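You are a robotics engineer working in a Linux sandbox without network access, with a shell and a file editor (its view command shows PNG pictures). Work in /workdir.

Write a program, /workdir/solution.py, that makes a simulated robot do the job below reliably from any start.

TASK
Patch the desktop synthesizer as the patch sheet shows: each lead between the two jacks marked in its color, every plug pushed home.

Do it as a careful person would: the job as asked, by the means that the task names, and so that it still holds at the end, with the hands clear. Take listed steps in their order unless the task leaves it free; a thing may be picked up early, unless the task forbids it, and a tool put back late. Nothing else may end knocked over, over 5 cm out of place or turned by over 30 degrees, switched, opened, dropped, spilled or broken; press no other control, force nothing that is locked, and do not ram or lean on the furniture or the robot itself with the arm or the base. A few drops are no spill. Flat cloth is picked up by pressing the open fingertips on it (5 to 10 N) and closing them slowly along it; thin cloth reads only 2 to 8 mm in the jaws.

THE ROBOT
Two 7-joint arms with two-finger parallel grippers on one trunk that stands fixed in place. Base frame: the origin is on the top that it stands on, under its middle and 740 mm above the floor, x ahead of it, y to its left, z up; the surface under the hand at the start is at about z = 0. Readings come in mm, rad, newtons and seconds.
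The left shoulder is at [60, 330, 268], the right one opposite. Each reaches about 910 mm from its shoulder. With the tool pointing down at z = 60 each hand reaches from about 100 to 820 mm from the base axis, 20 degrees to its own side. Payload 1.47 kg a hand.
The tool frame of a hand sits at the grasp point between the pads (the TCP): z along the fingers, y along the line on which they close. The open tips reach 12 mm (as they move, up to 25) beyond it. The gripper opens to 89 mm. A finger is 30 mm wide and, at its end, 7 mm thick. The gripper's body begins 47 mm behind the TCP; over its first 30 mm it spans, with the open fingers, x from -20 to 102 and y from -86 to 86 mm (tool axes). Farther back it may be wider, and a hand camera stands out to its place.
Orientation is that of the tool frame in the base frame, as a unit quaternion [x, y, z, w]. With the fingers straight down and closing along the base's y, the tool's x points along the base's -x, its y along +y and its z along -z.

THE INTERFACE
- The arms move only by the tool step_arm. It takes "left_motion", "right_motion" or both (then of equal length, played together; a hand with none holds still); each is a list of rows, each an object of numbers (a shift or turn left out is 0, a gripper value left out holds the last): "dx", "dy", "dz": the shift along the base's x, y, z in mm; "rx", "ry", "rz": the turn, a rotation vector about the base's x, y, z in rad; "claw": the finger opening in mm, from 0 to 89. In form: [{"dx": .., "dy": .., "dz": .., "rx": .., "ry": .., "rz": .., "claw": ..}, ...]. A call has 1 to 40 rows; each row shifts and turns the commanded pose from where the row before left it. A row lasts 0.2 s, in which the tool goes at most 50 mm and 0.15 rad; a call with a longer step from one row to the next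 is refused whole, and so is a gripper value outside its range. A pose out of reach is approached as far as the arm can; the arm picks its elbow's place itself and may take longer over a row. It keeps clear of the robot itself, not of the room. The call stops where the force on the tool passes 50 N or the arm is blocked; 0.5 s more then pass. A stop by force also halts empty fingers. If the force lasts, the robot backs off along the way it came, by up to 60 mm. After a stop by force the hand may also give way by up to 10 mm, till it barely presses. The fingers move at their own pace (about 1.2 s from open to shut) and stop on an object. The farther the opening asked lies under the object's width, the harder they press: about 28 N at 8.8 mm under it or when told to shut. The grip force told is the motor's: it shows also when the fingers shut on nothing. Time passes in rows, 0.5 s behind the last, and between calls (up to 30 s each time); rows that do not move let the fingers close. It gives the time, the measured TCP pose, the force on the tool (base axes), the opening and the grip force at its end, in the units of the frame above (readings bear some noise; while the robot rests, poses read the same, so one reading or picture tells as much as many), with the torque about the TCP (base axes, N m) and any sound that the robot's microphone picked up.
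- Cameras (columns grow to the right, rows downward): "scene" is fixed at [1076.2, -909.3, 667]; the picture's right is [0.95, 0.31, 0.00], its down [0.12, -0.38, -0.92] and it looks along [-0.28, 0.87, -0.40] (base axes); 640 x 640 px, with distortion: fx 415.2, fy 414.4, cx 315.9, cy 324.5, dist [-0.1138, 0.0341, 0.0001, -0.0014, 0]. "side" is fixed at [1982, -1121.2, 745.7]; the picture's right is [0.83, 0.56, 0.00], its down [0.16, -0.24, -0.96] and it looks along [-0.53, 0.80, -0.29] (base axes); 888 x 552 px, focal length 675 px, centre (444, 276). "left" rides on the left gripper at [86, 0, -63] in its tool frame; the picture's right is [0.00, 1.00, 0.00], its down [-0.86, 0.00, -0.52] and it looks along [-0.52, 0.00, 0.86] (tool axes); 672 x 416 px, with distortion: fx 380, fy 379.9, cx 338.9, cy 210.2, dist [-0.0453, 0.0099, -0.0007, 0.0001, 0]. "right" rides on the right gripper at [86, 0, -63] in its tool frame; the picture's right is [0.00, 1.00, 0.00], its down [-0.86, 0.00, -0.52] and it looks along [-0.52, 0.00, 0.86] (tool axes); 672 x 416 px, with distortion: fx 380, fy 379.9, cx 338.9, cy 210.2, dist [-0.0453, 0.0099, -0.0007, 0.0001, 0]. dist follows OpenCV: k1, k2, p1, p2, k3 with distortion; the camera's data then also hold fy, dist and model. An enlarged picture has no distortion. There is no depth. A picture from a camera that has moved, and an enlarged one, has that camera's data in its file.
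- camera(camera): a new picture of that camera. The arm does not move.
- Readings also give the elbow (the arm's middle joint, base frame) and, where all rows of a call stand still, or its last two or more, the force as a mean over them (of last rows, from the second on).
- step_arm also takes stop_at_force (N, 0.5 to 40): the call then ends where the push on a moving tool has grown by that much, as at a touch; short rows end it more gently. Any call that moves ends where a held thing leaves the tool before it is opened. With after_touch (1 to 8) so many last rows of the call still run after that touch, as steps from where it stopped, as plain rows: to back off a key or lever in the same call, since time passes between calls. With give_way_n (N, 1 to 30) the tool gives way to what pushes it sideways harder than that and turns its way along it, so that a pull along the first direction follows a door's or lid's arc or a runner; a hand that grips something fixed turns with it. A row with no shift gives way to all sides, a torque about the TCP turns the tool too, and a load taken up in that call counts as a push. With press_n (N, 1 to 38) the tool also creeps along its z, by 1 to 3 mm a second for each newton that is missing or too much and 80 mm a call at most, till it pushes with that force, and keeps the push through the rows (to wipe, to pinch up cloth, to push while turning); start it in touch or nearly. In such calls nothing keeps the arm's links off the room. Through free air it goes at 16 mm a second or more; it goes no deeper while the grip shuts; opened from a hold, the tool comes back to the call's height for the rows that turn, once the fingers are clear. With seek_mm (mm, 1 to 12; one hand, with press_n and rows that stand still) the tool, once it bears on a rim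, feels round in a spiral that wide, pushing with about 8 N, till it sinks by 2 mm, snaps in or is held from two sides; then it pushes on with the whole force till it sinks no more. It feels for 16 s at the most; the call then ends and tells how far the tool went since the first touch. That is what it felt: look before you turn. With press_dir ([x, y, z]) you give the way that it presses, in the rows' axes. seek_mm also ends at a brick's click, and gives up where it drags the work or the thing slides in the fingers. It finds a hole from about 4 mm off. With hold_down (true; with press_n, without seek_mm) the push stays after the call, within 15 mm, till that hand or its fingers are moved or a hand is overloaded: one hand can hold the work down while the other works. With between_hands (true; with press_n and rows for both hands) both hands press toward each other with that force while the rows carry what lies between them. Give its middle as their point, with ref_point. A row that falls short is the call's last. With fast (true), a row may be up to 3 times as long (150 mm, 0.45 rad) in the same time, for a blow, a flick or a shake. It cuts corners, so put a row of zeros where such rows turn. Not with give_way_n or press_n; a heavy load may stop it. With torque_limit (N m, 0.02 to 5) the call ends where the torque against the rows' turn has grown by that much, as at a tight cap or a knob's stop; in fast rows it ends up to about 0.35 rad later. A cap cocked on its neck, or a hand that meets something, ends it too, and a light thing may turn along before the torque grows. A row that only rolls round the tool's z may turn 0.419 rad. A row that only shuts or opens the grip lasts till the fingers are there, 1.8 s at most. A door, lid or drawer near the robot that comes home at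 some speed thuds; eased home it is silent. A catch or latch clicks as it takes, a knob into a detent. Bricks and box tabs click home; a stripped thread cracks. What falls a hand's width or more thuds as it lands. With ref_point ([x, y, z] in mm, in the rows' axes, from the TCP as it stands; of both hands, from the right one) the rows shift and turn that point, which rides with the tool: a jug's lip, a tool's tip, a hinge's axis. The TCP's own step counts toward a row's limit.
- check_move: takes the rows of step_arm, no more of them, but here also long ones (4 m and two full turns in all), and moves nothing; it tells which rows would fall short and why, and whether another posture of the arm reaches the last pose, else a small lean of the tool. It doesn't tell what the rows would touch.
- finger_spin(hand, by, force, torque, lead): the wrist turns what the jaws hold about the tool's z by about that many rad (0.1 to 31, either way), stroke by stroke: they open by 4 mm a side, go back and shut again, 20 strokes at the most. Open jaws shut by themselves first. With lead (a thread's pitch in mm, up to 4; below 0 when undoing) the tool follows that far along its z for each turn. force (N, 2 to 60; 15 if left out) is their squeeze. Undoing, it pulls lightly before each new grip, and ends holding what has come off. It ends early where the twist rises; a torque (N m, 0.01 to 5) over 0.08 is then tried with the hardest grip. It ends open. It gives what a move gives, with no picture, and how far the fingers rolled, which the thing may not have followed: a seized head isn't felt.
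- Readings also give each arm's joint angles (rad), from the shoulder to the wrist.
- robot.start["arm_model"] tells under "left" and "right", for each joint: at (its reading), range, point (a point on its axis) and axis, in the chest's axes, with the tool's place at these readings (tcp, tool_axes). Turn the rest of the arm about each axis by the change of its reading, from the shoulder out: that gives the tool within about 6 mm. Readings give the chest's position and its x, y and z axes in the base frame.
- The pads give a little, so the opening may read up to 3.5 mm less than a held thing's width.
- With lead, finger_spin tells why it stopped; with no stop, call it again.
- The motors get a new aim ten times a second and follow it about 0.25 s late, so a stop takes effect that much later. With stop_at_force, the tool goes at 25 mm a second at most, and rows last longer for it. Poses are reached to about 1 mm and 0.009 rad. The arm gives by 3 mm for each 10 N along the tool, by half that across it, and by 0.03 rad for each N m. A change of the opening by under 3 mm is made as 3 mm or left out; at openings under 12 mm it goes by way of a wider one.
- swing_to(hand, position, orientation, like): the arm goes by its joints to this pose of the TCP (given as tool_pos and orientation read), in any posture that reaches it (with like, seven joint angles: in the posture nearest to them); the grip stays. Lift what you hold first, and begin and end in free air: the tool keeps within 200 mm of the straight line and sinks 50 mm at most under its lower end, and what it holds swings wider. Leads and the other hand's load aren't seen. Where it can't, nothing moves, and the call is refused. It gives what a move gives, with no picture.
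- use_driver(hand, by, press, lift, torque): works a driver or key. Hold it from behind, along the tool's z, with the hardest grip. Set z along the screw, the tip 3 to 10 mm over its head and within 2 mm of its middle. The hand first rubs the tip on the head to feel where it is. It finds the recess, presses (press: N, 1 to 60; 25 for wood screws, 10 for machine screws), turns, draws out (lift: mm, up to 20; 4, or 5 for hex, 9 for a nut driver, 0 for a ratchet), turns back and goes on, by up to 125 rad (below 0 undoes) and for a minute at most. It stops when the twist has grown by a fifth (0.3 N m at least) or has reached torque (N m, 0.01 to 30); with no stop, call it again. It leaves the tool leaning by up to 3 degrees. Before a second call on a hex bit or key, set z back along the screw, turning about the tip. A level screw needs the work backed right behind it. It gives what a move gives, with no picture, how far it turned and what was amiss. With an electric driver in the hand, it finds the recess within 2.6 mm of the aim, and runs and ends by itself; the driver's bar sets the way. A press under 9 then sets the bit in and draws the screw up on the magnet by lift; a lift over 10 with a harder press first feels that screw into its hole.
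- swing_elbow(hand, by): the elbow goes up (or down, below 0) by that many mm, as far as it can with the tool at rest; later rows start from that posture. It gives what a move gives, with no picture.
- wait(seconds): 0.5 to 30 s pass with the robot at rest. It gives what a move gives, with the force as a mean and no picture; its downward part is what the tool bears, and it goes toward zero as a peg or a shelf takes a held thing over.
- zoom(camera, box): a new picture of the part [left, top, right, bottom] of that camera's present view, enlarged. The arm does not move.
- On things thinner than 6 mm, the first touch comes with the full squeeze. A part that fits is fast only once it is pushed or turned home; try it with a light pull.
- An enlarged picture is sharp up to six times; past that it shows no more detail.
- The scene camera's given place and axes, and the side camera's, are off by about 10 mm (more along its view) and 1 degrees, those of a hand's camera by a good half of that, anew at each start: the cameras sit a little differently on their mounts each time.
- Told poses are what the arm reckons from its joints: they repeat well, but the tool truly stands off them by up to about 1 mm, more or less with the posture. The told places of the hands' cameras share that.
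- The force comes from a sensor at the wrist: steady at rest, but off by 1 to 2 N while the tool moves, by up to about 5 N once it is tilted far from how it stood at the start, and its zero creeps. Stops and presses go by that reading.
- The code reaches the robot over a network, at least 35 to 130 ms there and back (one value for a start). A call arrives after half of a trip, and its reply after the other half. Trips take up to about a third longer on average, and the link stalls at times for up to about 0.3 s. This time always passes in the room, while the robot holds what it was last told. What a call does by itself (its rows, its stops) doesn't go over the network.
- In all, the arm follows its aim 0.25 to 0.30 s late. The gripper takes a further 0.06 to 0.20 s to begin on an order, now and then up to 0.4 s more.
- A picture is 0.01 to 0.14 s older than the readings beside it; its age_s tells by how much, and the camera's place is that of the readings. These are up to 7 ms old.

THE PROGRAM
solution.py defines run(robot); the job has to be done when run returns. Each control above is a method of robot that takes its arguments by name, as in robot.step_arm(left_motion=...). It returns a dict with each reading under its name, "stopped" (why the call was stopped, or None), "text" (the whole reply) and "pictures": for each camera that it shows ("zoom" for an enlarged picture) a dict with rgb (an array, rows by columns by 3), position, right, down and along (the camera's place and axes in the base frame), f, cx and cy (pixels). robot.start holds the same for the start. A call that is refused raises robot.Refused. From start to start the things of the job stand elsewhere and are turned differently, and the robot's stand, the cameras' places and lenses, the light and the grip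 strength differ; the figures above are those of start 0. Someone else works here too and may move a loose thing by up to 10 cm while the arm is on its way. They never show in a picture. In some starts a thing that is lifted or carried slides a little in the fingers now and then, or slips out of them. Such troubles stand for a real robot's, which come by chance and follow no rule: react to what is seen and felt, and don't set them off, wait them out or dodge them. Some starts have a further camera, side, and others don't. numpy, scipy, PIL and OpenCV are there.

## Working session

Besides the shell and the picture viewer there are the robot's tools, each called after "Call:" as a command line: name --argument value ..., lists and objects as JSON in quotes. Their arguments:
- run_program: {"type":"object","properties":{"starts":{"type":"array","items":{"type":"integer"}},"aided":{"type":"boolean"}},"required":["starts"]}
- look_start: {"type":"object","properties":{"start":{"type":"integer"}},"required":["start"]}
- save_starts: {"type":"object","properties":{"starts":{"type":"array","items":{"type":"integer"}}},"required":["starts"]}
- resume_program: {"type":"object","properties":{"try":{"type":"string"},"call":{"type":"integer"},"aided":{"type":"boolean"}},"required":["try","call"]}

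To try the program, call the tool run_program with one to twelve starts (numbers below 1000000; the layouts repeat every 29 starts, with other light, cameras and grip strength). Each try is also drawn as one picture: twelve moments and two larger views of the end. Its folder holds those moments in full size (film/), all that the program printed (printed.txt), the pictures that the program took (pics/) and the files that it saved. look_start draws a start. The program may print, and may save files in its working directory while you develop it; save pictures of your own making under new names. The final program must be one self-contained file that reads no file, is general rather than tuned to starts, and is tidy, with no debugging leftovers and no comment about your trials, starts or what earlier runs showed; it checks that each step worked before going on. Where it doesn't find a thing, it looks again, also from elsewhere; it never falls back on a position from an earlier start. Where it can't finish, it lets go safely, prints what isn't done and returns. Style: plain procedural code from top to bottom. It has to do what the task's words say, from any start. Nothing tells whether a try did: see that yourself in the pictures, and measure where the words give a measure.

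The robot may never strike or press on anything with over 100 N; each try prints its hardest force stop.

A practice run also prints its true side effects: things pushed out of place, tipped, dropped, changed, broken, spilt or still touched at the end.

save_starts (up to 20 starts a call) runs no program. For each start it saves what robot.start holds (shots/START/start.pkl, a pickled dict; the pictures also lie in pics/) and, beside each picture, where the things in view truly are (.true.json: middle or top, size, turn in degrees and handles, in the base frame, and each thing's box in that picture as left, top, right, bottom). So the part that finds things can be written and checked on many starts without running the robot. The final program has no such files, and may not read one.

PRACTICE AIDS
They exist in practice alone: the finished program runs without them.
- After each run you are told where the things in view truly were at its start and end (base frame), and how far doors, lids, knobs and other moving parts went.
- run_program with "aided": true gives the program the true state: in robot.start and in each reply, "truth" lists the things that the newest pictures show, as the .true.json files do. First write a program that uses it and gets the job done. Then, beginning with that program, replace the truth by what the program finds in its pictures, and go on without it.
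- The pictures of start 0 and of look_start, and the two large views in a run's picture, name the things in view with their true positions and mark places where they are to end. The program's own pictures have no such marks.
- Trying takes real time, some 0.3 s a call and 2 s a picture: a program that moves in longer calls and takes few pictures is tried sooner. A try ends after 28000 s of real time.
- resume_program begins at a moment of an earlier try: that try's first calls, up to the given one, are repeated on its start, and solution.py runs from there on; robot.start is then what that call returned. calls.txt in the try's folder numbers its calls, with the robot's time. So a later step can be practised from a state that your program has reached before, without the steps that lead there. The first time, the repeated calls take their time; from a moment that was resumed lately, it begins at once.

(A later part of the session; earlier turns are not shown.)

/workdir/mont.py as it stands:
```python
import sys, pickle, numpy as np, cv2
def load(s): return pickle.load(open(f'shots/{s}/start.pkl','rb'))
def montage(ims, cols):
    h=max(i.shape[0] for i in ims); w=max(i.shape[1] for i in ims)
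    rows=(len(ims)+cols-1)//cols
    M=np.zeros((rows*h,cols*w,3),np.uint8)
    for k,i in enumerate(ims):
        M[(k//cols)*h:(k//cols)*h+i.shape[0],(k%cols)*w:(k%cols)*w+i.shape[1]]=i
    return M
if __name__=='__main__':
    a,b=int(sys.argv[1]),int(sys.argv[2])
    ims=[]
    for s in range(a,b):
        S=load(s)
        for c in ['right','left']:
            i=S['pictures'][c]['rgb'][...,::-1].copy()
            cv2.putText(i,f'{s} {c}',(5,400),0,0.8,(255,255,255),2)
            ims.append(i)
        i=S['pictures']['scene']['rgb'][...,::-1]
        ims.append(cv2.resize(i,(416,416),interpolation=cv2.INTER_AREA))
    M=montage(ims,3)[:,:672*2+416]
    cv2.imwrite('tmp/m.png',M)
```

```bash
cd /workdir; ls; cat b.sh l.sh p.sh; wc -l src/*; cat src/a_head.py src/b_arm.py
```

```text
b.sh
dev
l.sh
mont.py
p.sh
pics
runs
shots
solution.py
src
start0
tmp
v.py
cd /workdir; cat src/[a-y]_*.py "$@" > solution.py
d=$(ls -d /workdir/runs/*${1}/ | sort | tail -1); echo $d; cut -c1-${2:-200} $d/log.txt; tail -15 $d/printed.txt
d=$(ls -d /workdir/runs/*/ | sort | tail -1); echo $d
sed -e 's/\["right joints allow[^"]*"\]//; s/"[a-z]* joints allow[^"]*",\? \?//; s/ q \[[^]]*\]//' $d/printed.txt | cut -c1-${1:-200}
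  114 src/a_head.py
  145 src/b_arm.py
  130 src/c_move.py
   82 src/d_cam.py
  118 src/e_synth.py
   74 src/f_sheet.py
    9 src/setup_dev.py
  672 total
"""Patch the desktop synthesizer as its patch sheet shows.

Lengths are in mm.  The synthesizer's frame has u along the modules and v toward its back.
"""
from types import SimpleNamespace

import cv2
import numpy as np
from scipy.optimize import least_squares, linear_sum_assignment
from scipy.spatial.transform import Rotation

HANDS = ("left", "right")
UP = np.array([0.0, 0.0, 1.0])

# The synthesizer: eight modules side by side, with their jacks as (name, u, v).
MODULES = [("CLOCK", "HALF", None, "OUT"), ("STEPS", "CLOCK", "GATE", "PITCH"),
           ("VOICE", "PITCH", "PULSE", "RAMP"), ("SHAPER", "GATE", None, "OUT"),
           ("FILTER", "IN", "SWEEP", "OUT"), ("AMP", "IN", "LEVEL", "OUT"),
           ("WOBBLE", "RATE", None, "OUT"), ("DELAY", "IN", None, "OUT")]
MODULE_RGB = np.array([(215, 210, 205), (30, 30, 32), (205, 170, 100), (215, 210, 205),
                       (135, 30, 30), (30, 30, 32), (30, 110, 120), (160, 180, 200)], float)
JACK_SLOTS = [(module, row) for module in range(8) for row in range(3) if MODULES[module][row + 1]]
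JACK_NAMES = [MODULES[module][0] + " " + MODULES[module][row + 1] for module, row in JACK_SLOTS]
JACKS = np.array([(-200 + 54 * module + 22 * (row == 1), 8 - 32 * row, 0) for module, row in JACK_SLOTS], float)
SYNTH_HALF = np.array([225.0, 80.0])
PANEL_HEIGHT = 50.0

# The sheet on its easel, and where on its face the panel is drawn.
SHEET_HALF_WIDTH, SHEET_DEPTH, SHEET_HEIGHT = 210.0, 156.0, 265.0
SHEET_LEAN = np.radians(60)
DRAWING_SCALE, DRAWING_MIDDLE = 0.921, 211.0

# The colours of dots and leads, as shares of the paper's white.
COLOURS = dict(red=(0.75, 0.13, 0.07), orange=(0.95, 0.49, 0.06), yellow=(0.98, 0.87, 0.07),
               green=(0.18, 0.70, 0.24), blue=(0.14, 0.38, 0.90), purple=(0.48, 0.20, 0.72),
               pink=(0.95, 0.49, 0.72), white=(1.0, 1.0, 1.0))
UNMARKED = (0.13, 0.12, 0.10)

# An arm as capsules (link, from, to, radius), for the right arm upright, from its shoulder.
ARM_CAPSULES = [
    (0, (0, 0, -268), (0, 0, -240), 62), (0, (0, 0, -215), (0, 0, -110), 52), (1, (0, 0, -75), (0, 0, -35), 50),
    (1, (0, -18, 0), (0, 70, 0), 52), (2, (0, 72, 35), (0, 72, 100), 54), (2, (0, 35, 107), (0, -10, 115), 52),
    (3, (0, 0, 155), (0, 0, 200), 48), (3, (17, 0, 231), (35, 0, 262), 48), (3, (52, 25, 293), (52, -70, 293), 48),
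    (4, (33, -78, 318), (-25, -78, 395), 46), (4, (-25, -39, 402), (-25, 0, 410), 46),
    (5, (-25, 0, 445), (-25, 0, 510), 45), (5, (-25, -35, 540), (-25, -70, 590), 38),
    (6, (-25, -65, 635), (-25, 35, 635), 42), (6, (-63, 0, 635), (-101, 0, 615), 42),
    (6, (-101, 0, 650), (-101, 0, 730), 44)]
# A nearly shut gripper with its camera, as spheres (x, y, z, radius) in the tool frame.
FINGER_SPHERES = [(x, y, z, 7.5) for x in (-7.5, 7.5) for y in (-11, 11) for z in (16, 3, -10)]
GRIPPER_SPHERES = [(0, -18, -28, 17), (0, 18, -28, 17), (0, -22, -64, 26), (0, 22, -64, 26), (0, -18, -95, 32),
                   (0, 18, -95, 32), (0, 0, -130, 44), (-44, 0, -98, 26), (89, 0, -79, 22), (60, 0, -102, 13)]
MAST_SPHERES = [(0, 0, 30, 48)] + [(-105 * k / 22, 0, 35 * k, 26) for k in range(2, 22)] + [(-105, 0, 770, 65)]
LINK_MARGIN, GRIPPER_MARGIN = 14.0, 4.0
CLUTTER_HEIGHT = 120.0
ARCH_HEIGHT = 190.0
PARKED = np.array([0.8, -0.1, -1.7, 1.7, 0.1, 1.44, 0.0])  # high up and out to the arm's own side

S = SimpleNamespace()  # what the program knows so far


class Setback(Exception):
    """A step did not work."""


# ---------------------------------------------------------------- geometry

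def unit(v):
    return v / (np.linalg.norm(v, axis=-1, keepdims=True) + 1e-12)


def turn(vector):
    return Rotation.from_rotvec(vector).as_matrix()


def heading(yaw):
    return np.array([np.cos(yaw), np.sin(yaw), 0.0])


def yaw_of(v):
    return float(np.arctan2(v[1], v[0]))


def wrap(angle):
    return (angle + np.pi) % (2 * np.pi) - np.pi


def frame(origin, yaw):
    return SimpleNamespace(origin=np.array(origin, float), yaw=yaw, axes=turn(UP * yaw))


def to_base(f, points):
    return np.asarray(points, float) @ f.axes.T + f.origin


def to_frame(f, points):
    return (np.asarray(points, float) - f.origin) @ f.axes


def tool_axes(yaw, lean):
    """Fingers down, camera toward yaw; a positive lean points the fingers toward the camera's side."""
    return turn(UP * yaw) @ turn([0, -lean, 0]) @ np.diag([1.0, -1.0, -1.0])


def between(start, end, step=20.0, step_angle=0.08):
    """Poses (position, axes) in even steps from start (left out) to end."""
    shift = end[0] - start[0]
    spin = Rotation.from_matrix(end[1] @ start[1].T).as_rotvec()
    n = int(max(1, np.ceil(np.linalg.norm(shift) / step), np.ceil(np.linalg.norm(spin) / step_angle)))
    return [(start[0] + shift * k / n, turn(spin * k / n) @ start[1]) for k in range(1, n + 1)]


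def shifted(pose, shift):
    return pose[0] + shift, pose[1]


# ---------------------------------------------------------------- arm model

def make_arm(start, hand):
    """The arm's joint axes and its covering spheres, for all joints at zero."""
    model = start["arm_model"][hand]
    chest_axes, chest = np.array(start["chest axes"], float), np.array(start["chest position"], float)
    arm = SimpleNamespace(hand=hand, limits=np.array(model["range"]),
                          points=np.array(model["point"]) @ chest_axes + chest,
                          axes=unit(np.array(model["axis"]) @ chest_axes))
    turns, shifts = link_frames(arm, -np.array(model["at"]))
    turns, shifts = turns[0], shifts[0]
    arm.points = np.einsum("kij,kj->ki", turns[:7], arm.points) + shifts[:7]
    arm.axes = np.einsum("kij,kj->ki", turns[:7], arm.axes)
    arm.tcp = turns[7] @ (np.array(model["tcp"]) @ chest_axes + chest) + shifts[7]
    arm.tool = Rotation.from_matrix(turns[7] @ (np.array(model["tool_axes"]) @ chest_axes).T).as_matrix()
    mirror = np.array([1, 1 if hand == "right" else -1, 1])
    spheres = []
    for link, a, b, radius in ARM_CAPSULES:
        count = int(np.ceil(np.linalg.norm(np.subtract(b, a)) / 40)) + 1
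        margin = LINK_MARGIN if link > 2 else GRIPPER_MARGIN
        spheres += [(link, *(arm.points[0] + mirror * p), radius, margin) for p in np.linspace(a, b, count)]
    for group, margin in ((GRIPPER_SPHERES, GRIPPER_MARGIN), (FINGER_SPHERES, 0)):
        spheres += [(7, *(arm.tcp + arm.tool @ s[:3]), s[3], margin) for s in group]
    spheres = np.array(spheres)
    arm.link, arm.centres = spheres[:, 0].astype(int), spheres[:, 1:4]
    arm.radius, arm.padded = spheres[:, 4], spheres[:, 4] + spheres[:, 5]
    arm.moving = (arm.link > 1) | (np.linalg.norm((arm.centres - arm.points[0])[:, :2], axis=1) > 30)
    return arm


def link_frames(arm, q):
    """Turns and shifts of the base and the seven links, for each row of joint angles."""
    q = np.atleast_2d(q)
    cross = np.cross(np.eye(3), arm.axes[:, None])
    joint = (np.eye(3) + np.sin(q)[..., None, None] * cross + (1 - np.cos(q))[..., None, None] * (cross @ cross))
    turns, shifts = np.empty((len(q), 8, 3, 3)), np.zeros((len(q), 8, 3))
    turns[:, 0] = np.eye(3)
    for k in range(7):
        turns[:, k + 1] = turns[:, k] @ joint[:, k]
        shifts[:, k + 1] = shifts[:, k] + (turns[:, k] - turns[:, k + 1]) @ arm.points[k]
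    return turns, shifts


def tool_pose(arm, q):
    turns, shifts = link_frames(arm, q)
    return turns[0, 7] @ arm.tcp + shifts[0, 7], turns[0, 7] @ arm.tool


def solve_joints(arm, q, pose, rounds):
    """Least joint motion from each row of q to the pose; also tells which rows got there."""
    q = np.array(np.atleast_2d(q), float)
    for left in range(rounds, -1, -1):
        turns, shifts = link_frames(arm, q)
        tcp = turns[:, 7] @ arm.tcp + shifts[:, 7]
        spin = Rotation.from_matrix(pose[1] @ (turns[:, 7] @ arm.tool).transpose(0, 2, 1)).as_rotvec()
        error = np.c_[(pose[0] - tcp) / 300, spin]
        if left == 0 or np.abs(error).max() < 1e-3:
            return q, np.abs(error).max(1) < 4e-3
        axes = np.einsum("nkij,kj->nki", turns[:, :7], arm.axes)
        points = np.einsum("nkij,kj->nki", turns[:, :7], arm.points) + shifts[:, :7]
        jacobian = np.concatenate([np.cross(axes, tcp[:, None] - points) / 300, axes], 2)
        gram = jacobian.transpose(0, 2, 1) @ jacobian + 1e-4 * np.eye(6)
        step = (jacobian @ np.linalg.solve(gram, error[..., None]))[..., 0]
        step *= np.minimum(1, 0.35 / (np.abs(step).max(1, keepdims=True) + 1e-9))
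        q = np.clip(q + step, arm.limits[:, 0], arm.limits[:, 1])


def sphere_centres(arm, q):
    turns, shifts = link_frames(arm, q)
    return np.einsum("nkij,kj->nki", turns[:, arm.link], arm.centres) + shifts[:, arm.link]


def pair_distances(a, b):
    squares = (a ** 2).sum(-1)[..., :, None] + (b ** 2).sum(-1)[..., None, :] - 2 * a @ np.swapaxes(b, -1, -2)
    return np.sqrt(np.maximum(squares, 0))


def box_distance(points, low, high):
    outside = np.maximum(np.array(low) - points, points - np.array(high))
    return np.linalg.norm(np.maximum(outside, 0), axis=-1) + np.minimum(outside.max(-1), 0)


def sheet_distance(points):
    p = to_frame(S.sheet, points)
    face = p[..., 2] * np.cos(SHEET_LEAN) - p[..., 1] * np.sin(SHEET_LEAN)
    return np.maximum(face, box_distance(p, (-SHEET_HALF_WIDTH, -4, -50),
                                         (SHEET_HALF_WIDTH, SHEET_DEPTH, SHEET_HEIGHT))) - 6


def room_at(points):
    """Distance from points to the nearest thing that stands on the table."""
    posts = np.array(MAST_SPHERES, float)
    room = (pair_distances(points, posts[:, :3]) - posts[:, 3]).min(-1)
    if S.synth is not None:
        p = to_frame(S.synth, points)
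        room = np.minimum(room, box_distance(p, (*-SYNTH_HALF, -99), (*SYNTH_HALF, 0)))
        room = np.minimum(room, box_distance(p, (-SYNTH_HALF[0], 32, -99), (SYNTH_HALF[0], 52, 13)))
        for jack in S.seated:
            room = np.minimum(room, box_distance(p, JACKS[jack], JACKS[jack] + 32 * UP) - 6.5)
    return room if S.sheet is None else np.minimum(room, sheet_distance(points))


def clearance(arm, q, other=None, floor=0.0):
    """Room left round the arm in each posture, with the other arm as it stands or in the posture given."""
    centres = sphere_centres(arm, q)[:, arm.moving]
    link, radius = arm.link[arm.moving], arm.radius[arm.moving]
    lowest = np.select([link == 7, link > 2], [floor, max(floor, CLUTTER_HEIGHT)], 0)
    room = np.minimum(centres[..., 2] - lowest, room_at(centres))
    other_arm = S.arms[other_hand(arm.hand)]
    others = sphere_centres(other_arm, joints(other_arm.hand) if other is None else other)[0]
    room = np.minimum(room, (pair_distances(centres, others) - other_arm.radius - 10).min(-1))
    far = link >= 5
    column = pair_distances(centres[:, far], arm.centres[~arm.moving]) - arm.radius[~arm.moving]
    room[:, far] = np.minimum(room[:, far], column.min(-1) - 8)
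    for outer, inner in ((far, link <= 2), (link == 7, (link == 3) | (link == 4))):
        own = pair_distances(centres[:, outer], centres[:, inner]) - radius[inner]
        room[:, outer] = np.minimum(room[:, outer], own.min(-1) - 8)
    return (room - arm.padded[arm.moving]).min(1)


def limit_margin(arm, q):
    return np.minimum(q - arm.limits[:, 0], arm.limits[:, 1] - q).min(-1)


def postures(arm, pose, other=None, floor=0.0, count=48):
    """Clear, elbow-up postures that reach the pose, the roomiest first."""
    seeds = np.random.default_rng(0).uniform([-1.3, -0.6, -1.3, 0.9, -0.8, 0.5, -2.9],
                                             [1.3, 1.0, 1.3, 2.7, 0.8, 2.0, 2.9], (count, 7))
    seeds[:, 0] += yaw_of(pose[0] - arm.points[0]) * np.sign(arm.axes[0, 2])
    q, reached = solve_joints(arm, seeds, pose, 30)
    q = q[reached & (limit_margin(arm, q) > 0.12) & (q[:, 5] > 0.2)]
    if len(q):
        q = q[clearance(arm, q, other, floor) > 0]
    return q[np.argsort(awkwardness(arm, q))] if len(q) else q


def awkwardness(arm, q):
    """Grows as the elbow hangs, the shoulder turns to the front, or a joint nears a limit or a singular pose."""
    turns, shifts = link_frames(arm, q)
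    elbow = turns[:, 3] @ arm.points[3] + shifts[:, 3]
    return (np.maximum(0, 0.7 - limit_margin(arm, q)) * 2 + (560 - elbow[:, 2]) / 300
            + np.maximum(0, 0.6 - np.abs(q[:, 5])) * 2 + 0.1 * q[:, 4] ** 2 + 0.03 * q[:, 2] ** 2
            + np.maximum(0, 0.3 - q[:, 0]) * 0.5)
```

```bash
cd /workdir; cat src/c_move.py src/d_cam.py src/setup_dev.py dev/log.py dev/t_cal.py
```

```text
# ---------------------------------------------------------------- moving

def other_hand(hand):
    return HANDS[hand == "left"]


def joints(hand):
    return np.array(S.reading[hand + "_joint angles"], float)


def pose_now(hand):
    return (np.array(S.reading[hand + "_tool_pos"], float),
            Rotation.from_quat(S.reading[hand + "_orientation"]).as_matrix())


def force_now(hand):
    return np.array(S.reading[hand + "_wrist_force"], float)


def command(name, **arguments):
    S.reading = getattr(S.robot, name)(**arguments)
    return S.reading


def step_rows(hand, rows, **options):
    """Play rows; tells why they were stopped, or None."""
    for first in range(0, len(rows), 40):
        if command("step_arm", **{hand + "_motion": rows[first:first + 40]}, **options)["stopped"]:
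            return S.reading["stopped"]
    return None


def set_grip(hand, opening):
    step_rows(hand, [{"claw": float(opening)}])


def glide(hand, poses, step=25.0, **options):
    """Move the tool along straight lines through the poses; tells why it was stopped, or None."""
    path = [pose_now(hand)]
    for pose in poses:
        path += between(path[-1], pose, step, min(0.12, step / 150))
    rows = []
    for a, b in zip(path, path[1:]):
        values = np.r_[b[0] - a[0], Rotation.from_matrix(b[1] @ a[1].T).as_rotvec()]
        rows.append(dict(zip(("dx", "dy", "dz", "rx", "ry", "rz"), values.tolist())))
    return step_rows(hand, rows, **options)


def find_route(arm, start, goal, floor, seed):
    """Joint postures from start to goal with clear straight moves between them (two random trees)."""
    ends = clearance(arm, [start, goal], floor=floor)
    least = min(0.0, ends.min() - 3)

    def clear(a, b):
        count = int(np.abs(b - a).max() / 0.04) + 2
        return clearance(arm, np.linspace(a, b, count), floor=floor).min() >= least

    if clear(start, goal):
        return [goal]
    random = np.random.default_rng(seed)
    low = np.maximum(np.minimum(start, goal) - 1.0, arm.limits[:, 0] + 0.1)
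    high = np.minimum(np.maximum(start, goal) + 1.0, arm.limits[:, 1] - 0.1)
    trees = [[[start]], [[goal]]]
    for attempt in range(500):
        grown, met = trees[attempt % 2], trees[1 - attempt % 2]
        aim = random.uniform(low, high)
        branch = min(grown, key=lambda b: np.linalg.norm(b[-1] - aim))
        node = branch[-1] + (aim - branch[-1]) * min(1, 0.7 / np.linalg.norm(aim - branch[-1]))
        if not clear(branch[-1], node):
            continue
        grown.append(branch + [node])
        facing = min(met, key=lambda b: np.linalg.norm(b[-1] - node))
        if clear(node, facing[-1]):
            route = (grown[-1] + facing[::-1])[::1 - 2 * (attempt % 2)]
            short, at = [], 0
            while at < len(route) - 1:
                at = next(k for k in range(len(route) - 1, at, -1) if k == at + 1 or clear(route[at], route[k]))
                short.append(route[at])
            return short
    return None


def swing(hand, goal, halvings=3):
    """One straight move of the joints, in pieces short enough for swing_to."""
    arm, start = S.arms[hand], joints(hand)
    pieces = int(np.ceil((np.abs(goal - start) / [0.35, 0.28, 0.4, 0.35, 0.5, 0.4, 0.7]).max()))
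    for q in np.linspace(start, goal, pieces + 1)[1:]:
        position, axes = tool_pose(arm, q)
        try:
            command("swing_to", hand=hand, position=position.tolist(),
                    orientation=Rotation.from_matrix(axes).as_quat().tolist(), like=q.tolist())
        except S.robot.Refused:
            if halvings == 0:
                raise Setback("the arm refused a swing")
            swing(hand, (joints(hand) + q) / 2, halvings - 1)
            swing(hand, q, halvings - 1)
        if S.reading["stopped"]:
            raise Setback("a swing was stopped: " + S.reading["stopped"])


def travel(hand, goal, floor=None):
    """Take the empty hand through free air to a posture."""
    for seed in range(3):
        route = find_route(S.arms[hand], joints(hand), goal, floor or S.free_height, seed)
        if route is None:
            continue
        try:
            for q in route:
                swing(hand, q)
            return
        except Setback as setback:
            print("Trying another way:", setback)
    raise Setback("no free way for the %s arm" % hand)


def travel_to_pose(hand, pose, floor=None):
    """Take the empty hand to a pose in a comfortable posture near its present one; tells whether there is one."""
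    arm = S.arms[hand]
    options = postures(arm, pose, floor=floor or S.free_height)
    if len(options):
        cost = awkwardness(arm, options) + 0.25 * np.linalg.norm(options - joints(hand), axis=1)
        travel(hand, options[cost.argmin()], floor)
    return len(options) > 0


def park(hand):
    if np.abs(joints(hand) - PARKED).max() > 0.35:
        travel(hand, PARKED)


# ---------------------------------------------------------------- cameras

CAMERA_IN_TOOL = np.array([86.0, 0.0, -63.0])
CAMERA_TILT = np.radians(31.1)


def make_view(hand, picture):
    """A picture without distortion, with the camera's told place."""
    rgb, f, centre = picture["rgb"], picture["f"], np.array([picture["cx"], picture["cy"]])
    if "dist" in picture:
        told = np.array([[f, 0, centre[0]], [0, picture["fy"], centre[1]], [0, 0, 1]])
        square = np.array([[f, 0, centre[0]], [0, f, centre[1]], [0, 0, 1]])
        rgb = cv2.undistort(rgb, told, np.array(picture["dist"], float), None, square)
    axes = Rotation.from_matrix(np.c_[picture["right"], picture["down"], picture["along"]]).as_matrix()
    return SimpleNamespace(hand=hand, rgb=rgb, f=f, centre=centre, told=(np.array(picture["position"], float), axes),
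                           tool=pose_now(hand))


def camera_pose(view, mount=None):
    """The camera's place, corrected by how it truly sits on its mount."""
    mount = S.mount[view.hand] if mount is None else mount
    position, axes = view.told
    return position + axes @ mount[:3], axes @ turn(mount[3:])


def project(view, points, mount=None):
    position, axes = camera_pose(view, mount)
    d = (np.asarray(points, float) - position) @ axes
    return view.centre + view.f * d[..., :2] / np.maximum(d[..., 2:], 1e-3)


def ray(view, pixel):
    position, axes = camera_pose(view)
    return position, unit(axes @ np.r_[(np.asarray(pixel) - view.centre) / view.f, 1])


def in_picture(view, points, border=0):
    pixels = project(view, points)
    return ((pixels >= border) & (pixels <= np.array(view.rgb.shape[1::-1]) - 1 - border)).all(-1)


def sample(view, points, image=None):
    """The picture's values at a grid of points in space."""
    pixels = np.clip(project(view, points), -9999, 9999).astype(np.float32)
    return cv2.remap(view.rgb if image is None else image, pixels[..., 0], pixels[..., 1], cv2.INTER_LINEAR,
                     borderMode=cv2.BORDER_REPLICATE)


def grid(origin, across, along, half_across, half_along, pitch):
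    """Points on a plane: columns run along 'across', rows along 'along'."""
    a = np.arange(-round(half_across / pitch), round(half_across / pitch) + 1) * pitch
    b = np.arange(-round(half_along / pitch), round(half_along / pitch) + 1) * pitch
    return origin + a[None, :, None] * across + b[:, None, None] * along


def look(hand):
    view = make_view(hand, S.robot.camera(camera=hand)["pictures"][hand])
    S.lens[hand] = (view.f, view.centre, view.rgb.shape)
    return view


def look_closer(hand, points, border=12):
    """An enlarged picture of the part of the view that holds the points."""
    f, centre, shape = S.lens[hand]
    position, axes = pose_now(hand)
    c, s = np.cos(CAMERA_TILT), np.sin(CAMERA_TILT)
    view = SimpleNamespace(hand=hand, f=f, centre=centre,
                           told=(position + axes @ CAMERA_IN_TOOL, axes @ [[0, -c, -s], [1, 0, 0], [0, -s, c]]))
    pixels, size = project(view, points), np.array(shape[1::-1])
    low = np.clip(pixels.min(0) - border, 0, size - 60)
    high = np.clip(pixels.max(0) + border, low + 60, size)
    box = [int(x) for x in (*low, *high)]
    return make_view(hand, S.robot.zoom(camera=hand, box=box)["pictures"]["zoom"])


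def viewpoint(target, yaw, slant, distance):
    """Tool pose whose camera stands toward yaw from the target and looks at it, slant away from straight down."""
    axes = tool_axes(yaw, CAMERA_TILT - slant)
    camera = target + distance * (np.sin(slant) * heading(yaw) + np.cos(slant) * UP)
    return camera - axes @ CAMERA_IN_TOOL, axes


def begin(robot):
    S.robot, S.reading = robot, robot.start
    S.arms = {hand: make_arm(robot.start, hand) for hand in HANDS}
    S.mount = {hand: np.zeros(6) for hand in HANDS}
    S.lens = {}
    S.synth = S.sheet = None
    S.seated = {}
    S.free_height = SHEET_HEIGHT + 20
import pickle, builtins
np.set_printoptions(precision=2,suppress=True,linewidth=170)
_log=open('log.txt','w')
def print(*a):
    builtins.print('%6.1f'%S.reading['time_s'],*a,file=_log,flush=True)
def run(robot):
    begin(robot)
    for hand in HANDS:
        p,R=pose_now(hand)
        if p[2]<330: glide(hand,[(np.r_[p[:2],335],R)])
    for hand in sorted(HANDS,key=lambda h:abs(pose_now(h)[0][1])):
        side=1 if hand=='left' else -1
        ok=travel_to_pose(hand,viewpoint(np.array([320,side*200,0]),0,0,650))
    views=[look(hand) for hand in HANDS]
    pickle.dump(views,open('survey.pkl','wb'))
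    S.synth,sp=find_synth(views); print(S.synth.origin,S.synth.yaw,len(sp))
    cal=[]; sheet=[]
    for hand in HANDS:
        park(other_hand(hand))
        base=S.arms[hand].points[0]
        target=to_base(S.synth,[np.clip(to_frame(S.synth,[400,base[1]/3,0])[0],-100,100),-24,0])
        out=yaw_of(target-base)
        for yaw,slant,dist in ((-1.4,.5,380),(-.5,.6,400),(.4,.25,360),(1.4,.5,380)):
            ok=travel_to_pose(hand,viewpoint(target,out+yaw,slant,dist)); print(hand,ok,joints(hand))
            if ok: cal.append(look(hand))
        t=to_base(S.synth,[0,220,80])
        for dy in (-.4,.4):
            ok=travel_to_pose(hand,viewpoint(t,S.synth.yaw-np.pi/2+dy,.65,400)); print(hand,'sheet',ok,joints(hand))
            if ok: sheet.append(look(hand))
    print(calibrate(cal+views),S.synth.origin,np.degrees(S.synth.yaw),S.mount)
    pickle.dump((cal,sheet,S.synth,S.mount),open('cal.pkl','wb'))
```

```bash
cd /workdir; cat src/e_synth.py src/f_sheet.py; cat v.py; cat tmp/t6.py
```

```text
# ---------------------------------------------------------------- finding the synthesizer

def panel_pattern(pitch):
    """The panel as seen from above, rows from its front to its back."""
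    points = grid(np.zeros(3), heading(0), heading(np.pi / 2), SYNTH_HALF[0] + 6, SYNTH_HALF[1] + 6, pitch)
    u, v = points[..., 0], points[..., 1]
    pattern = MODULE_RGB[np.clip((u + 216) // 54, 0, 7).astype(int)]
    pattern[(np.abs(u) > 216) | (np.abs(v) > 72)] = (40, 28, 22)
    pattern[(np.abs(u) > SYNTH_HALF[0]) | (np.abs(v) > SYNTH_HALF[1] + 1)] = (185, 140, 90)
    return pattern.astype(np.float32)


def synth_guesses(views, centre, reach, yaws):
    """Places where the pictures look like the panel, the best first."""
    pitch, found = 4.0, []
    pattern = panel_pattern(pitch)
    blurred = [cv2.GaussianBlur(view.rgb, (0, 0), 1.0) for view in views]
    for yaw in yaws:
        points = grid(np.r_[centre[:2], PANEL_HEIGHT], heading(yaw), heading(yaw + np.pi / 2),
                      reach + SYNTH_HALF[0], reach + SYNTH_HALF[1], pitch)
        score = sum(np.maximum(0, cv2.matchTemplate(sample(view, points, image).astype(np.float32), pattern,
                                                    cv2.TM_CCOEFF_NORMED)) ** 2
                    for view, image in zip(views, blurred))
        row, column = np.unravel_index(score.argmax(), score.shape)
        found.append((score.max(), frame(points[row + len(pattern) // 2, column + pattern.shape[1] // 2], yaw)))
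    guesses = []
    for _, guess in sorted(found, key=lambda item: -item[0]):
        if all(abs(wrap(guess.yaw - g.yaw)) > 0.2 for g in guesses):
            guesses.append(guess)
    return guesses[:4]


def jack_pattern(jack, pitch, blur):
    """A jack from above: hole, nut and a printed ring that stands out from its module."""
    radius = np.linalg.norm(grid(np.zeros(3), heading(0), heading(np.pi / 2), 7.5, 7.5, pitch), axis=-1)
    light = MODULE_RGB[JACK_SLOTS[jack][0]].mean() > 128
    pattern = np.select([radius < 2, radius < 4.3, radius < 6.2], [0, 0.5, 0 if light else 1], 0.8 if light else 0.1)
    return cv2.GaussianBlur(pattern.astype(np.float32), (0, 0), blur / pitch)


def peak_of(score):
    """Row and column of the highest value, to a fraction of a cell; None at the border."""
    row, column = np.unravel_index(score.argmax(), score.shape)
    if not (0 < row < score.shape[0] - 1 and 0 < column < score.shape[1] - 1):
        return None
    lines = score[row - 1:row + 2, column], score[row, column - 1:column + 2]
    return np.array([row, column]) + [0.5 * (a - c) / (a - 2 * b + c - 1e-9) for a, b, c in lines]


def spot_jacks(view, synth, reach):
    """Pixels of the jacks that show within reach of where they are expected, as (view, jack, pixel)."""
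    grey = cv2.cvtColor(view.rgb, cv2.COLOR_RGB2GRAY).astype(np.float32)
    places, spots, pitch = to_base(synth, JACKS), [], 0.4
    for jack in np.flatnonzero(in_picture(view, places, 8)):
        if jack in S.seated:
            continue
        pixel_size = np.linalg.norm(places[jack] - view.told[0]) / view.f
        points = grid(places[jack], synth.axes[:, 0], synth.axes[:, 1], reach + 7.5, reach + 7.5, pitch)
        score = cv2.matchTemplate(sample(view, points, grey), jack_pattern(jack, pitch, 0.3 + 0.6 * pixel_size),
                                  cv2.TM_CCOEFF_NORMED)
        peak = peak_of(score)
        if peak is not None and score.max() > 0.68:
            offset = (peak[::-1] - (len(score) - 1) / 2) * pitch
            spots.append((view, jack, project(view, places[jack] + synth.axes[:, :2] @ offset)))
    return spots


def spot_errors(spots, synth, mounts):
    """How far each spotted jack lies from its expected pixel, in mm at the jack."""
    errors = []
    for view, jack, pixel in spots:
        place = to_base(synth, JACKS[jack])
        size = np.linalg.norm(place - view.told[0]) / view.f
        errors.append((project(view, place, mounts[view.hand]) - pixel) * size)
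    return np.array(errors).reshape(-1, 2)


def fit_synth(views, guess, reaches=(14, 5)):
    """The synthesizer's place that fits the jacks in the pictures, and the jacks that agree with it."""
    synth, spots = guess, []
    for reach in reaches:
        spots = [spot for view in views for spot in spot_jacks(view, synth, reach)]
        if len(spots) < 3:
            return guess, []

        def moved(x, synth=synth):
            return frame(synth.origin + [x[0], x[1], 0], synth.yaw + x[2] / 200)

        fit = least_squares(lambda x: spot_errors(spots, moved(x), S.mount).ravel(), np.zeros(3), loss="soft_l1")
        synth = moved(fit.x)
    return synth, [s for s, e in zip(spots, spot_errors(spots, synth, S.mount)) if np.linalg.norm(e) < 2.5]


def find_synth(views, centre=(330, 0), reach=300, yaws=np.radians(np.arange(0, 360, 4))):
    """The synthesizer's place and the jacks seen on it, from the picture that shows it best."""
    fits = [fit_synth([view], guess, (20, 6)) for guess in synth_guesses(views, centre, reach, yaws) for view in views]
    return max(fits, key=lambda fit: len(fit[1]))


def calibrate(views):
    """Fit the cameras' mounts and the synthesizer's place to the jacks seen from several sides."""
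    spots = [spot for view in views for spot in fit_synth([view], S.synth, (22, 5))[1]]
    if min(len({id(s[0]) for s in spots if s[0].hand == hand}) for hand in HANDS) < 3:
        return False
    first = S.synth

    def unpack(x):
        scale = [1, 1, 1, 0.002, 0.002, 0.002]
        return frame(first.origin + x[:3], first.yaw + x[3] / 200), dict(left=x[4:10] * scale, right=x[10:] * scale)

    def misfit(x):
        return np.r_[spot_errors(spots, *unpack(x)).ravel(), x[4:] / 40]

    fit = least_squares(misfit, np.zeros(16), loss="soft_l1", f_scale=0.4)
    S.synth, S.mount = unpack(fit.x)
    return np.median(np.abs(fit.fun)) < 0.6


# ---------------------------------------------------------------- reading the sheet

def sheet_slope(sheet):
    return sheet.axes @ [0, np.cos(SHEET_LEAN), np.sin(SHEET_LEAN)]


def on_sheet(sheet, across, up):
    return sheet.origin + np.multiply.outer(across, sheet.axes[:, 0]) + np.multiply.outer(up, sheet_slope(sheet))


def sheet_pattern(pitch):
    """The sheet's face without its dots and words: paper, the drawn modules and the legend's swatches."""
    points = grid(np.array([0, 155.0, 0]), heading(0), heading(np.pi / 2), 205, 145, pitch)
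    across, up = points[..., 0], points[..., 1]
    u, v = across / DRAWING_SCALE, (up - DRAWING_MIDDLE) / DRAWING_SCALE
    pattern = MODULE_RGB[np.clip((u + 216) // 54, 0, 7).astype(int)]
    pattern[(np.abs(u) > 216) | (np.abs(v) > 74)] = MODULE_RGB[0]
    pattern[(np.abs(np.abs(across + 76) - 103) < 22) & (np.abs(up - 71) < 59)] *= 0.55
    return cv2.GaussianBlur(pattern.astype(np.float32), (0, 0), 0.7)


def match_sheet(views, guess, yaws, backs, reach, pitch):
    """The best place for the sheet among the yaws and backward shifts, up to reach sideways, and its score."""
    pattern, best = sheet_pattern(pitch), (0.0, guess)
    for yaw in yaws:
        for back in backs:
            sheet = frame(to_base(guess, [0, back, 0]), guess.yaw + yaw)
            points = grid(on_sheet(sheet, 0.0, 155.0), sheet.axes[:, 0], sheet_slope(sheet), 205 + reach, 145, pitch)
            score = np.mean([np.maximum(0, cv2.matchTemplate(sample(view, points).astype(np.float32), pattern,
                                                             cv2.TM_CCOEFF_NORMED)[0]) ** 2 for view in views], 0)
            if score.max() > best[0]:
                aside = (score.argmax() - (len(score) - 1) / 2) * pitch
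                best = score.max(), frame(to_base(sheet, [aside, 0, 0]), sheet.yaw)
    return np.sqrt(best[0]), best[1]


def fit_sheet(views, guess):
    for yaw_step, back_step, pitch in ((0.04, 7, 3.0), (0.012, 2, 1.5)):
        steps = np.arange(-3, 4)
        score, guess = match_sheet(views, guess, steps * yaw_step, steps * back_step, 4 * back_step + 4, pitch)
    return score, guess


def find_sheet(views):
    """The sheet stands somewhere behind the synthesizer and faces about the same way."""
    behind = frame(S.synth.origin * [1, 1, 0], S.synth.yaw)
    _, guess = match_sheet(views, behind, np.arange(-7, 8) * 0.08, np.arange(70, 380, 14), 240, 6.0)
    return fit_sheet(views, guess)


def mean_colour(view, sheet, across, up, radius):
    return np.median(sample(view, grid(on_sheet(sheet, across, up), sheet.axes[:, 0], sheet_slope(sheet),
                                       radius, radius, 0.8)).reshape(-1, 3), 0)


def read_sheet(view, sheet):
    """The pair of jacks for each colour, or None where the dots are not all plain to see."""
    across, up = JACKS[:, 0] * DRAWING_SCALE, DRAWING_MIDDLE + JACKS[:, 1] * DRAWING_SCALE
    if not in_picture(view, on_sheet(sheet, across, up), 6).all():
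        return None
    shades = np.array([*COLOURS.values(), UNMARKED])
    patch = {}
    for jack in range(len(JACKS)):
        paper = np.max([mean_colour(view, sheet, across[jack], height, 2) for height in (136.5, 283.0)], 0)
        seen = mean_colour(view, sheet, across[jack], up[jack], 2.4) / np.maximum(paper, 1)
        gain = np.clip(shades @ seen / (shades ** 2).sum(1), 0.65, 1.4)
        misfit = np.linalg.norm(seen - gain[:, None] * shades, axis=1)
        if misfit.min() > 0.3:
            return None
        if misfit.argmin() < len(COLOURS):
            patch.setdefault(list(COLOURS)[misfit.argmin()], []).append(jack)
    return patch if patch and all(len(jacks) == 2 for jacks in patch.values()) else None

import sys, cv2, numpy as np, glob
from mont import montage
# usage: v.py cols scale files...
cols=int(sys.argv[1]); sc=float(sys.argv[2])
ims=[]
for f in sys.argv[3:]:
    i=cv2.imread(f)
    if i is None: print('missing',f); continue
    if sc!=1: i=cv2.resize(i,None,fx=sc,fy=sc,interpolation=cv2.INTER_AREA if sc<1 else cv2.INTER_CUBIC)
    cv2.putText(i,f.split('/')[-1][:-4],(3,15),0,0.5,(0,255,255),1)
    ims.append(i)
cv2.imwrite('/workdir/tmp/m.png',montage(ims,cols))
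import sys; sys.path.insert(0,'/workdir')
import pickle,time,glob,numpy as np
import solution as m
np.set_printoptions(precision=1,suppress=True,linewidth=170)
class R: pass
for d in sorted(glob.glob('/workdir/runs/01[35]_*')):
    s=int(d.split('start')[1]); r=R(); r.start=pickle.load(open(f'/workdir/shots/{s}/start.pkl','rb')); m.begin(r)
    V=pickle.load(open(d+'/survey.pkl','rb')); m.S.synth,_=m.find_synth(V); t=time.time()
    sc,sh=m.find_sheet(V); m.S.sheet=sh
    old=np.array([-1,-.35,0,1.85,0,1.64,-.3])
    print(s,'%.2f'%sc,sh.origin,'%.1f'%np.degrees(sh.yaw),m.to_frame(m.S.synth,sh.origin),'%.1f'%(time.time()-t),[m.clearance(m.S.arms[h],[m.joints(h),old,m.PARKED],m.PARKED) for h in m.HANDS])
    if '015' in d:
        cal,views,m.S.synth,m.S.mount=pickle.load(open(d+'/cal.pkl','rb'))
        for v in views:
            sc,f=m.fit_sheet([v],sh); p=m.read_sheet(v,f); print('    %.2f'%sc,f.origin,'%.1f'%np.degrees(f.yaw),p and {k[:2]:v for k,v in p.items()})
```

```bash
cd /workdir; ls runs runs/011_start0 runs/015_start0 runs/015_start0/pics dev; python3 v.py 2 1 start0/pics/000_scene.png start0/pics/000_side.png start0/pics/000_left.png start0/pics/000_right.png; python3 tmp/t6.py
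```

```text
dev:
e1.py
e2.py
e3.py
e4.py
e5.py
e6.py
e7.py
e8.py
e9.py
kin.py
lib0.py
lib1.py
log.py
t_cal.py
t_survey.py
t_sw.py

runs:
003_start0
004_start0
005_start0
006_start0
007_start0
008_start0
009_start0
010_start0
011_start0
012_start0
013_start1
013_start12
013_start14
013_start17
013_start18
013_start2
013_start20
013_start25
013_start27
013_start3
013_start4
013_start9
014_start18
015_start0
015_start1
015_start14
015_start4

runs/011_start0:
a0.pkl
a0.png
a1.pkl
a1.png
a2.pkl
a2.png
b0.pkl
b0.png
b1.pkl
b1.png
b2.pkl
b2.png
b3.pkl
b3.png
b4.pkl
b4.png
calls.txt
film
film.png
pics
printed.txt
solution.py

runs/015_start0:
cal.pkl
calls.txt
film
film.png
log.txt
pics
printed.txt
solution.py
survey.pkl

runs/015_start0/pics:
000_left.json
000_left.png
000_right.json
000_right.png
000_scene.json
000_scene.png
000_side.json
000_side.png
013_left.json
013_left.png
014_right.json
014_right.png
025_left.json
025_left.png
029_left.json
029_left.png
034_left.json
034_left.png
037_left.json
037_left.png
041_left.json
041_left.png
043_left.json
043_left.png
055_right.json
055_right.png
060_right.json
060_right.png
066_right.json
066_right.png
069_right.json
069_right.png
075_right.json
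075_right.png
080_right.json
080_right.png
1 0.57 [ 385.3 -129.     0. ] 265.2 [-51.4 169.4 -50. ] 2.7 [array([147.7, 185.7, 191.9]), array([ 76.9, 163.6, 190.4])]
12 0.60 [395.4 189.8   0. ] 271.7 [-88.5 150.  -50. ] 2.9 [array([165.4, 168.6, 192. ]), array([135.4, 185.8, 192. ])]
14 0.65 [258.8  40.4   0. ] 89.9 [ 87.9 159.5 -50. ] 3.2 [array([ 27.6, -20.3,  26.8]), array([128. ,  53.2,  83.3])]
17 0.56 [280.7 -47.1   0. ] 89.6 [  9.5 145.2 -50. ] 2.9 [array([ 96.2,  59. , 103.2]), array([ 71.4, -25.5,  41.1])]
18 0.52 [275.9  -3.8   0. ] 88.6 [-16.6 131.2 -50. ] 2.9 [array([45.5, 16.4, 69.8]), array([28.2, 15.7, 62.6])]
2 0.58 [265.7  44.8   0. ] 91.1 [126.9 127.8 -50. ] 3.0 [array([  7.5, -21.9,  28. ]), array([56.9, 54.6, 91.8])]
20 0.63 [296.2  55.5   0. ] 92.0 [ 50.6 134.  -50. ] 2.8 [array([ 44.3, -26.8,  48.3]), array([132.6,  66.8, 121.6])]
25 0.62 [399.2  43.7   0. ] 263.9 [ 57.2 156.7 -50. ] 2.9 [array([139.7, 168.3, 191.9]), array([ 17. , 185.7, 191.9])]
27 0.54 [ 385.6 -182.1    0. ] 268.2 [ 27.  140.4 -50. ] 2.7 [array([150.7, 185.8, 192. ]), array([ 34. , 167.5, 191.9])]
3 0.63 [ 370.3 -110.7    0. ] 268.5 [-57.8 117.2 -50. ] 2.9 [array([ 69.6, 185.8, 192. ]), array([102.1, 167.1, 192. ])]
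4 0.64 [399.3  52.3   0. ] 268.5 [ 38.7 172.3 -50. ] 2.7 [array([160. , 170.1, 192. ]), array([ 90.5, 185.8, 192. ])]
9 0.51 [ 395.  -196.6    0. ] 280.7 [ 30.8 147.  -50. ] 2.7 [array([108.2, 185.8, 191.9]), array([ 81.5, 168.3, 192. ])]
0 0.58 [286.7  45.7   0. ] 90.8 [-66.9 115.7 -50. ] 2.5 [array([ 48.8, -22.2,  46.3]), array([119. ,  57.6, 106.9])]
    0.66 [290.7  50.2   0. ] 90.8 None
    0.52 [290.7  50.2   0. ] 90.1 {'re': [1, 2], 'ye': [3, 8], 'or': [4, 5], 'gr': [7, 10], 'pi': [9, 14], 'bl': [11, 17], 'pu': [12, 13], 'wh': [15, 18]}
    0.60 [312.3  51.5   0. ] 84.6 {'re': [1, 2], 'ye': [3, 8], 'or': [4, 5], 'gr': [7, 10], 'pi': [9, 14], 'bl': [11, 17], 'pu': [12, 13], 'wh': [15, 18]}
    0.56 [311.9  50.2   0. ] 84.2 {'re': [1, 2], 'ye': [3, 8], 'or': [4, 5], 'gr': [7, 10], 'pi': [9, 14], 'bl': [11, 17], 'pu': [12, 13], 'wh': [15, 18]}
1 0.64 [ 384.8 -129.3    0. ] 265.8 [-45.4 150.7 -50. ] 2.7 [array([145.5, 185.7, 191.9]), array([ 77.1, 166.4, 192. ])]
    0.66 [ 396.8 -130.2    0. ] 266.5 {'re': [1, 2], 'ye': [3, 8], 'or': [4, 5], 'gr': [7, 10], 'pi': [9, 14], 'bl': [11, 17], 'pu': [12, 13], 'wh': [15, 18]}
    0.68 [ 396.8 -130.2    0. ] 266.5 {'re': [1, 2], 'ye': [3, 8], 'or': [4, 5], 'gr': [7, 10], 'pi': [9, 14], 'bl': [11, 17], 'pu': [12, 13], 'wh': [15, 18]}
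    0.69 [ 396.9 -128.7    0. ] 266.5 {'re': [1, 2], 'ye': [3, 8], 'or': [4, 5], 'gr': [7, 10], 'pi': [9, 14], 'bl': [11, 17], 'pu': [12, 13], 'wh': [15, 18]}
14 0.60 [257.5  39.    0. ] 89.9 [ 86.7 161.1 -50. ] 2.6 [array([ 27.5, -19. ,  26.6]), array([126.2,  51.9,  81.4])]
    0.60 [271.5  33.    0. ] 89.2 None
    0.64 [271.5  34.5   0. ] 89.2 {'re': [1, 2], 'ye': [3, 8], 'or': [4, 5], 'gr': [7, 10], 'pi': [9, 14], 'bl': [11, 17], 'pu': [12, 13], 'wh': [15, 18]}
    0.55 [283.9  35.3   0. ] 80.9 None
    0.60 [284.4  35.9   0. ] 87.8 None
4 0.72 [398.7  52.1   0. ] 268.5 [ 38.7 172.3 -50. ] 2.4 [array([160. , 169.9, 192. ]), array([ 89.9, 185.8, 192. ])]
    0.65 [396.7  52.2   0. ] 269.2 {'re': [1, 2], 'ye': [3, 8], 'or': [4, 5], 'gr': [7, 10], 'pi': [9, 14], 'bl': [11, 17], 'pu': [12, 13], 'wh': [15, 18]}
    0.68 [396.7  53.7   0. ] 268.5 {'re': [1, 2], 'ye': [3, 8], 'or': [4, 5], 'gr': [7, 10], 'pi': [9, 14], 'bl': [11, 17], 'pu': [12, 13], 'wh': [15, 18]}
    0.68 [396.7  53.7   0. ] 268.5 {'re': [1, 2], 'ye': [3, 8], 'or': [4, 5], 'gr': [7, 10], 'pi': [9, 14], 'bl': [11, 17], 'pu': [12, 13], 'wh': [15, 18]}
    0.66 [398.7  53.6   0. ] 268.5 {'re': [1, 2], 'ye': [3, 8], 'or': [4, 5], 'gr': [7, 10], 'pi': [9, 14], 'bl': [11, 17], 'pu': [12, 13], 'wh': [15, 18]}
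```

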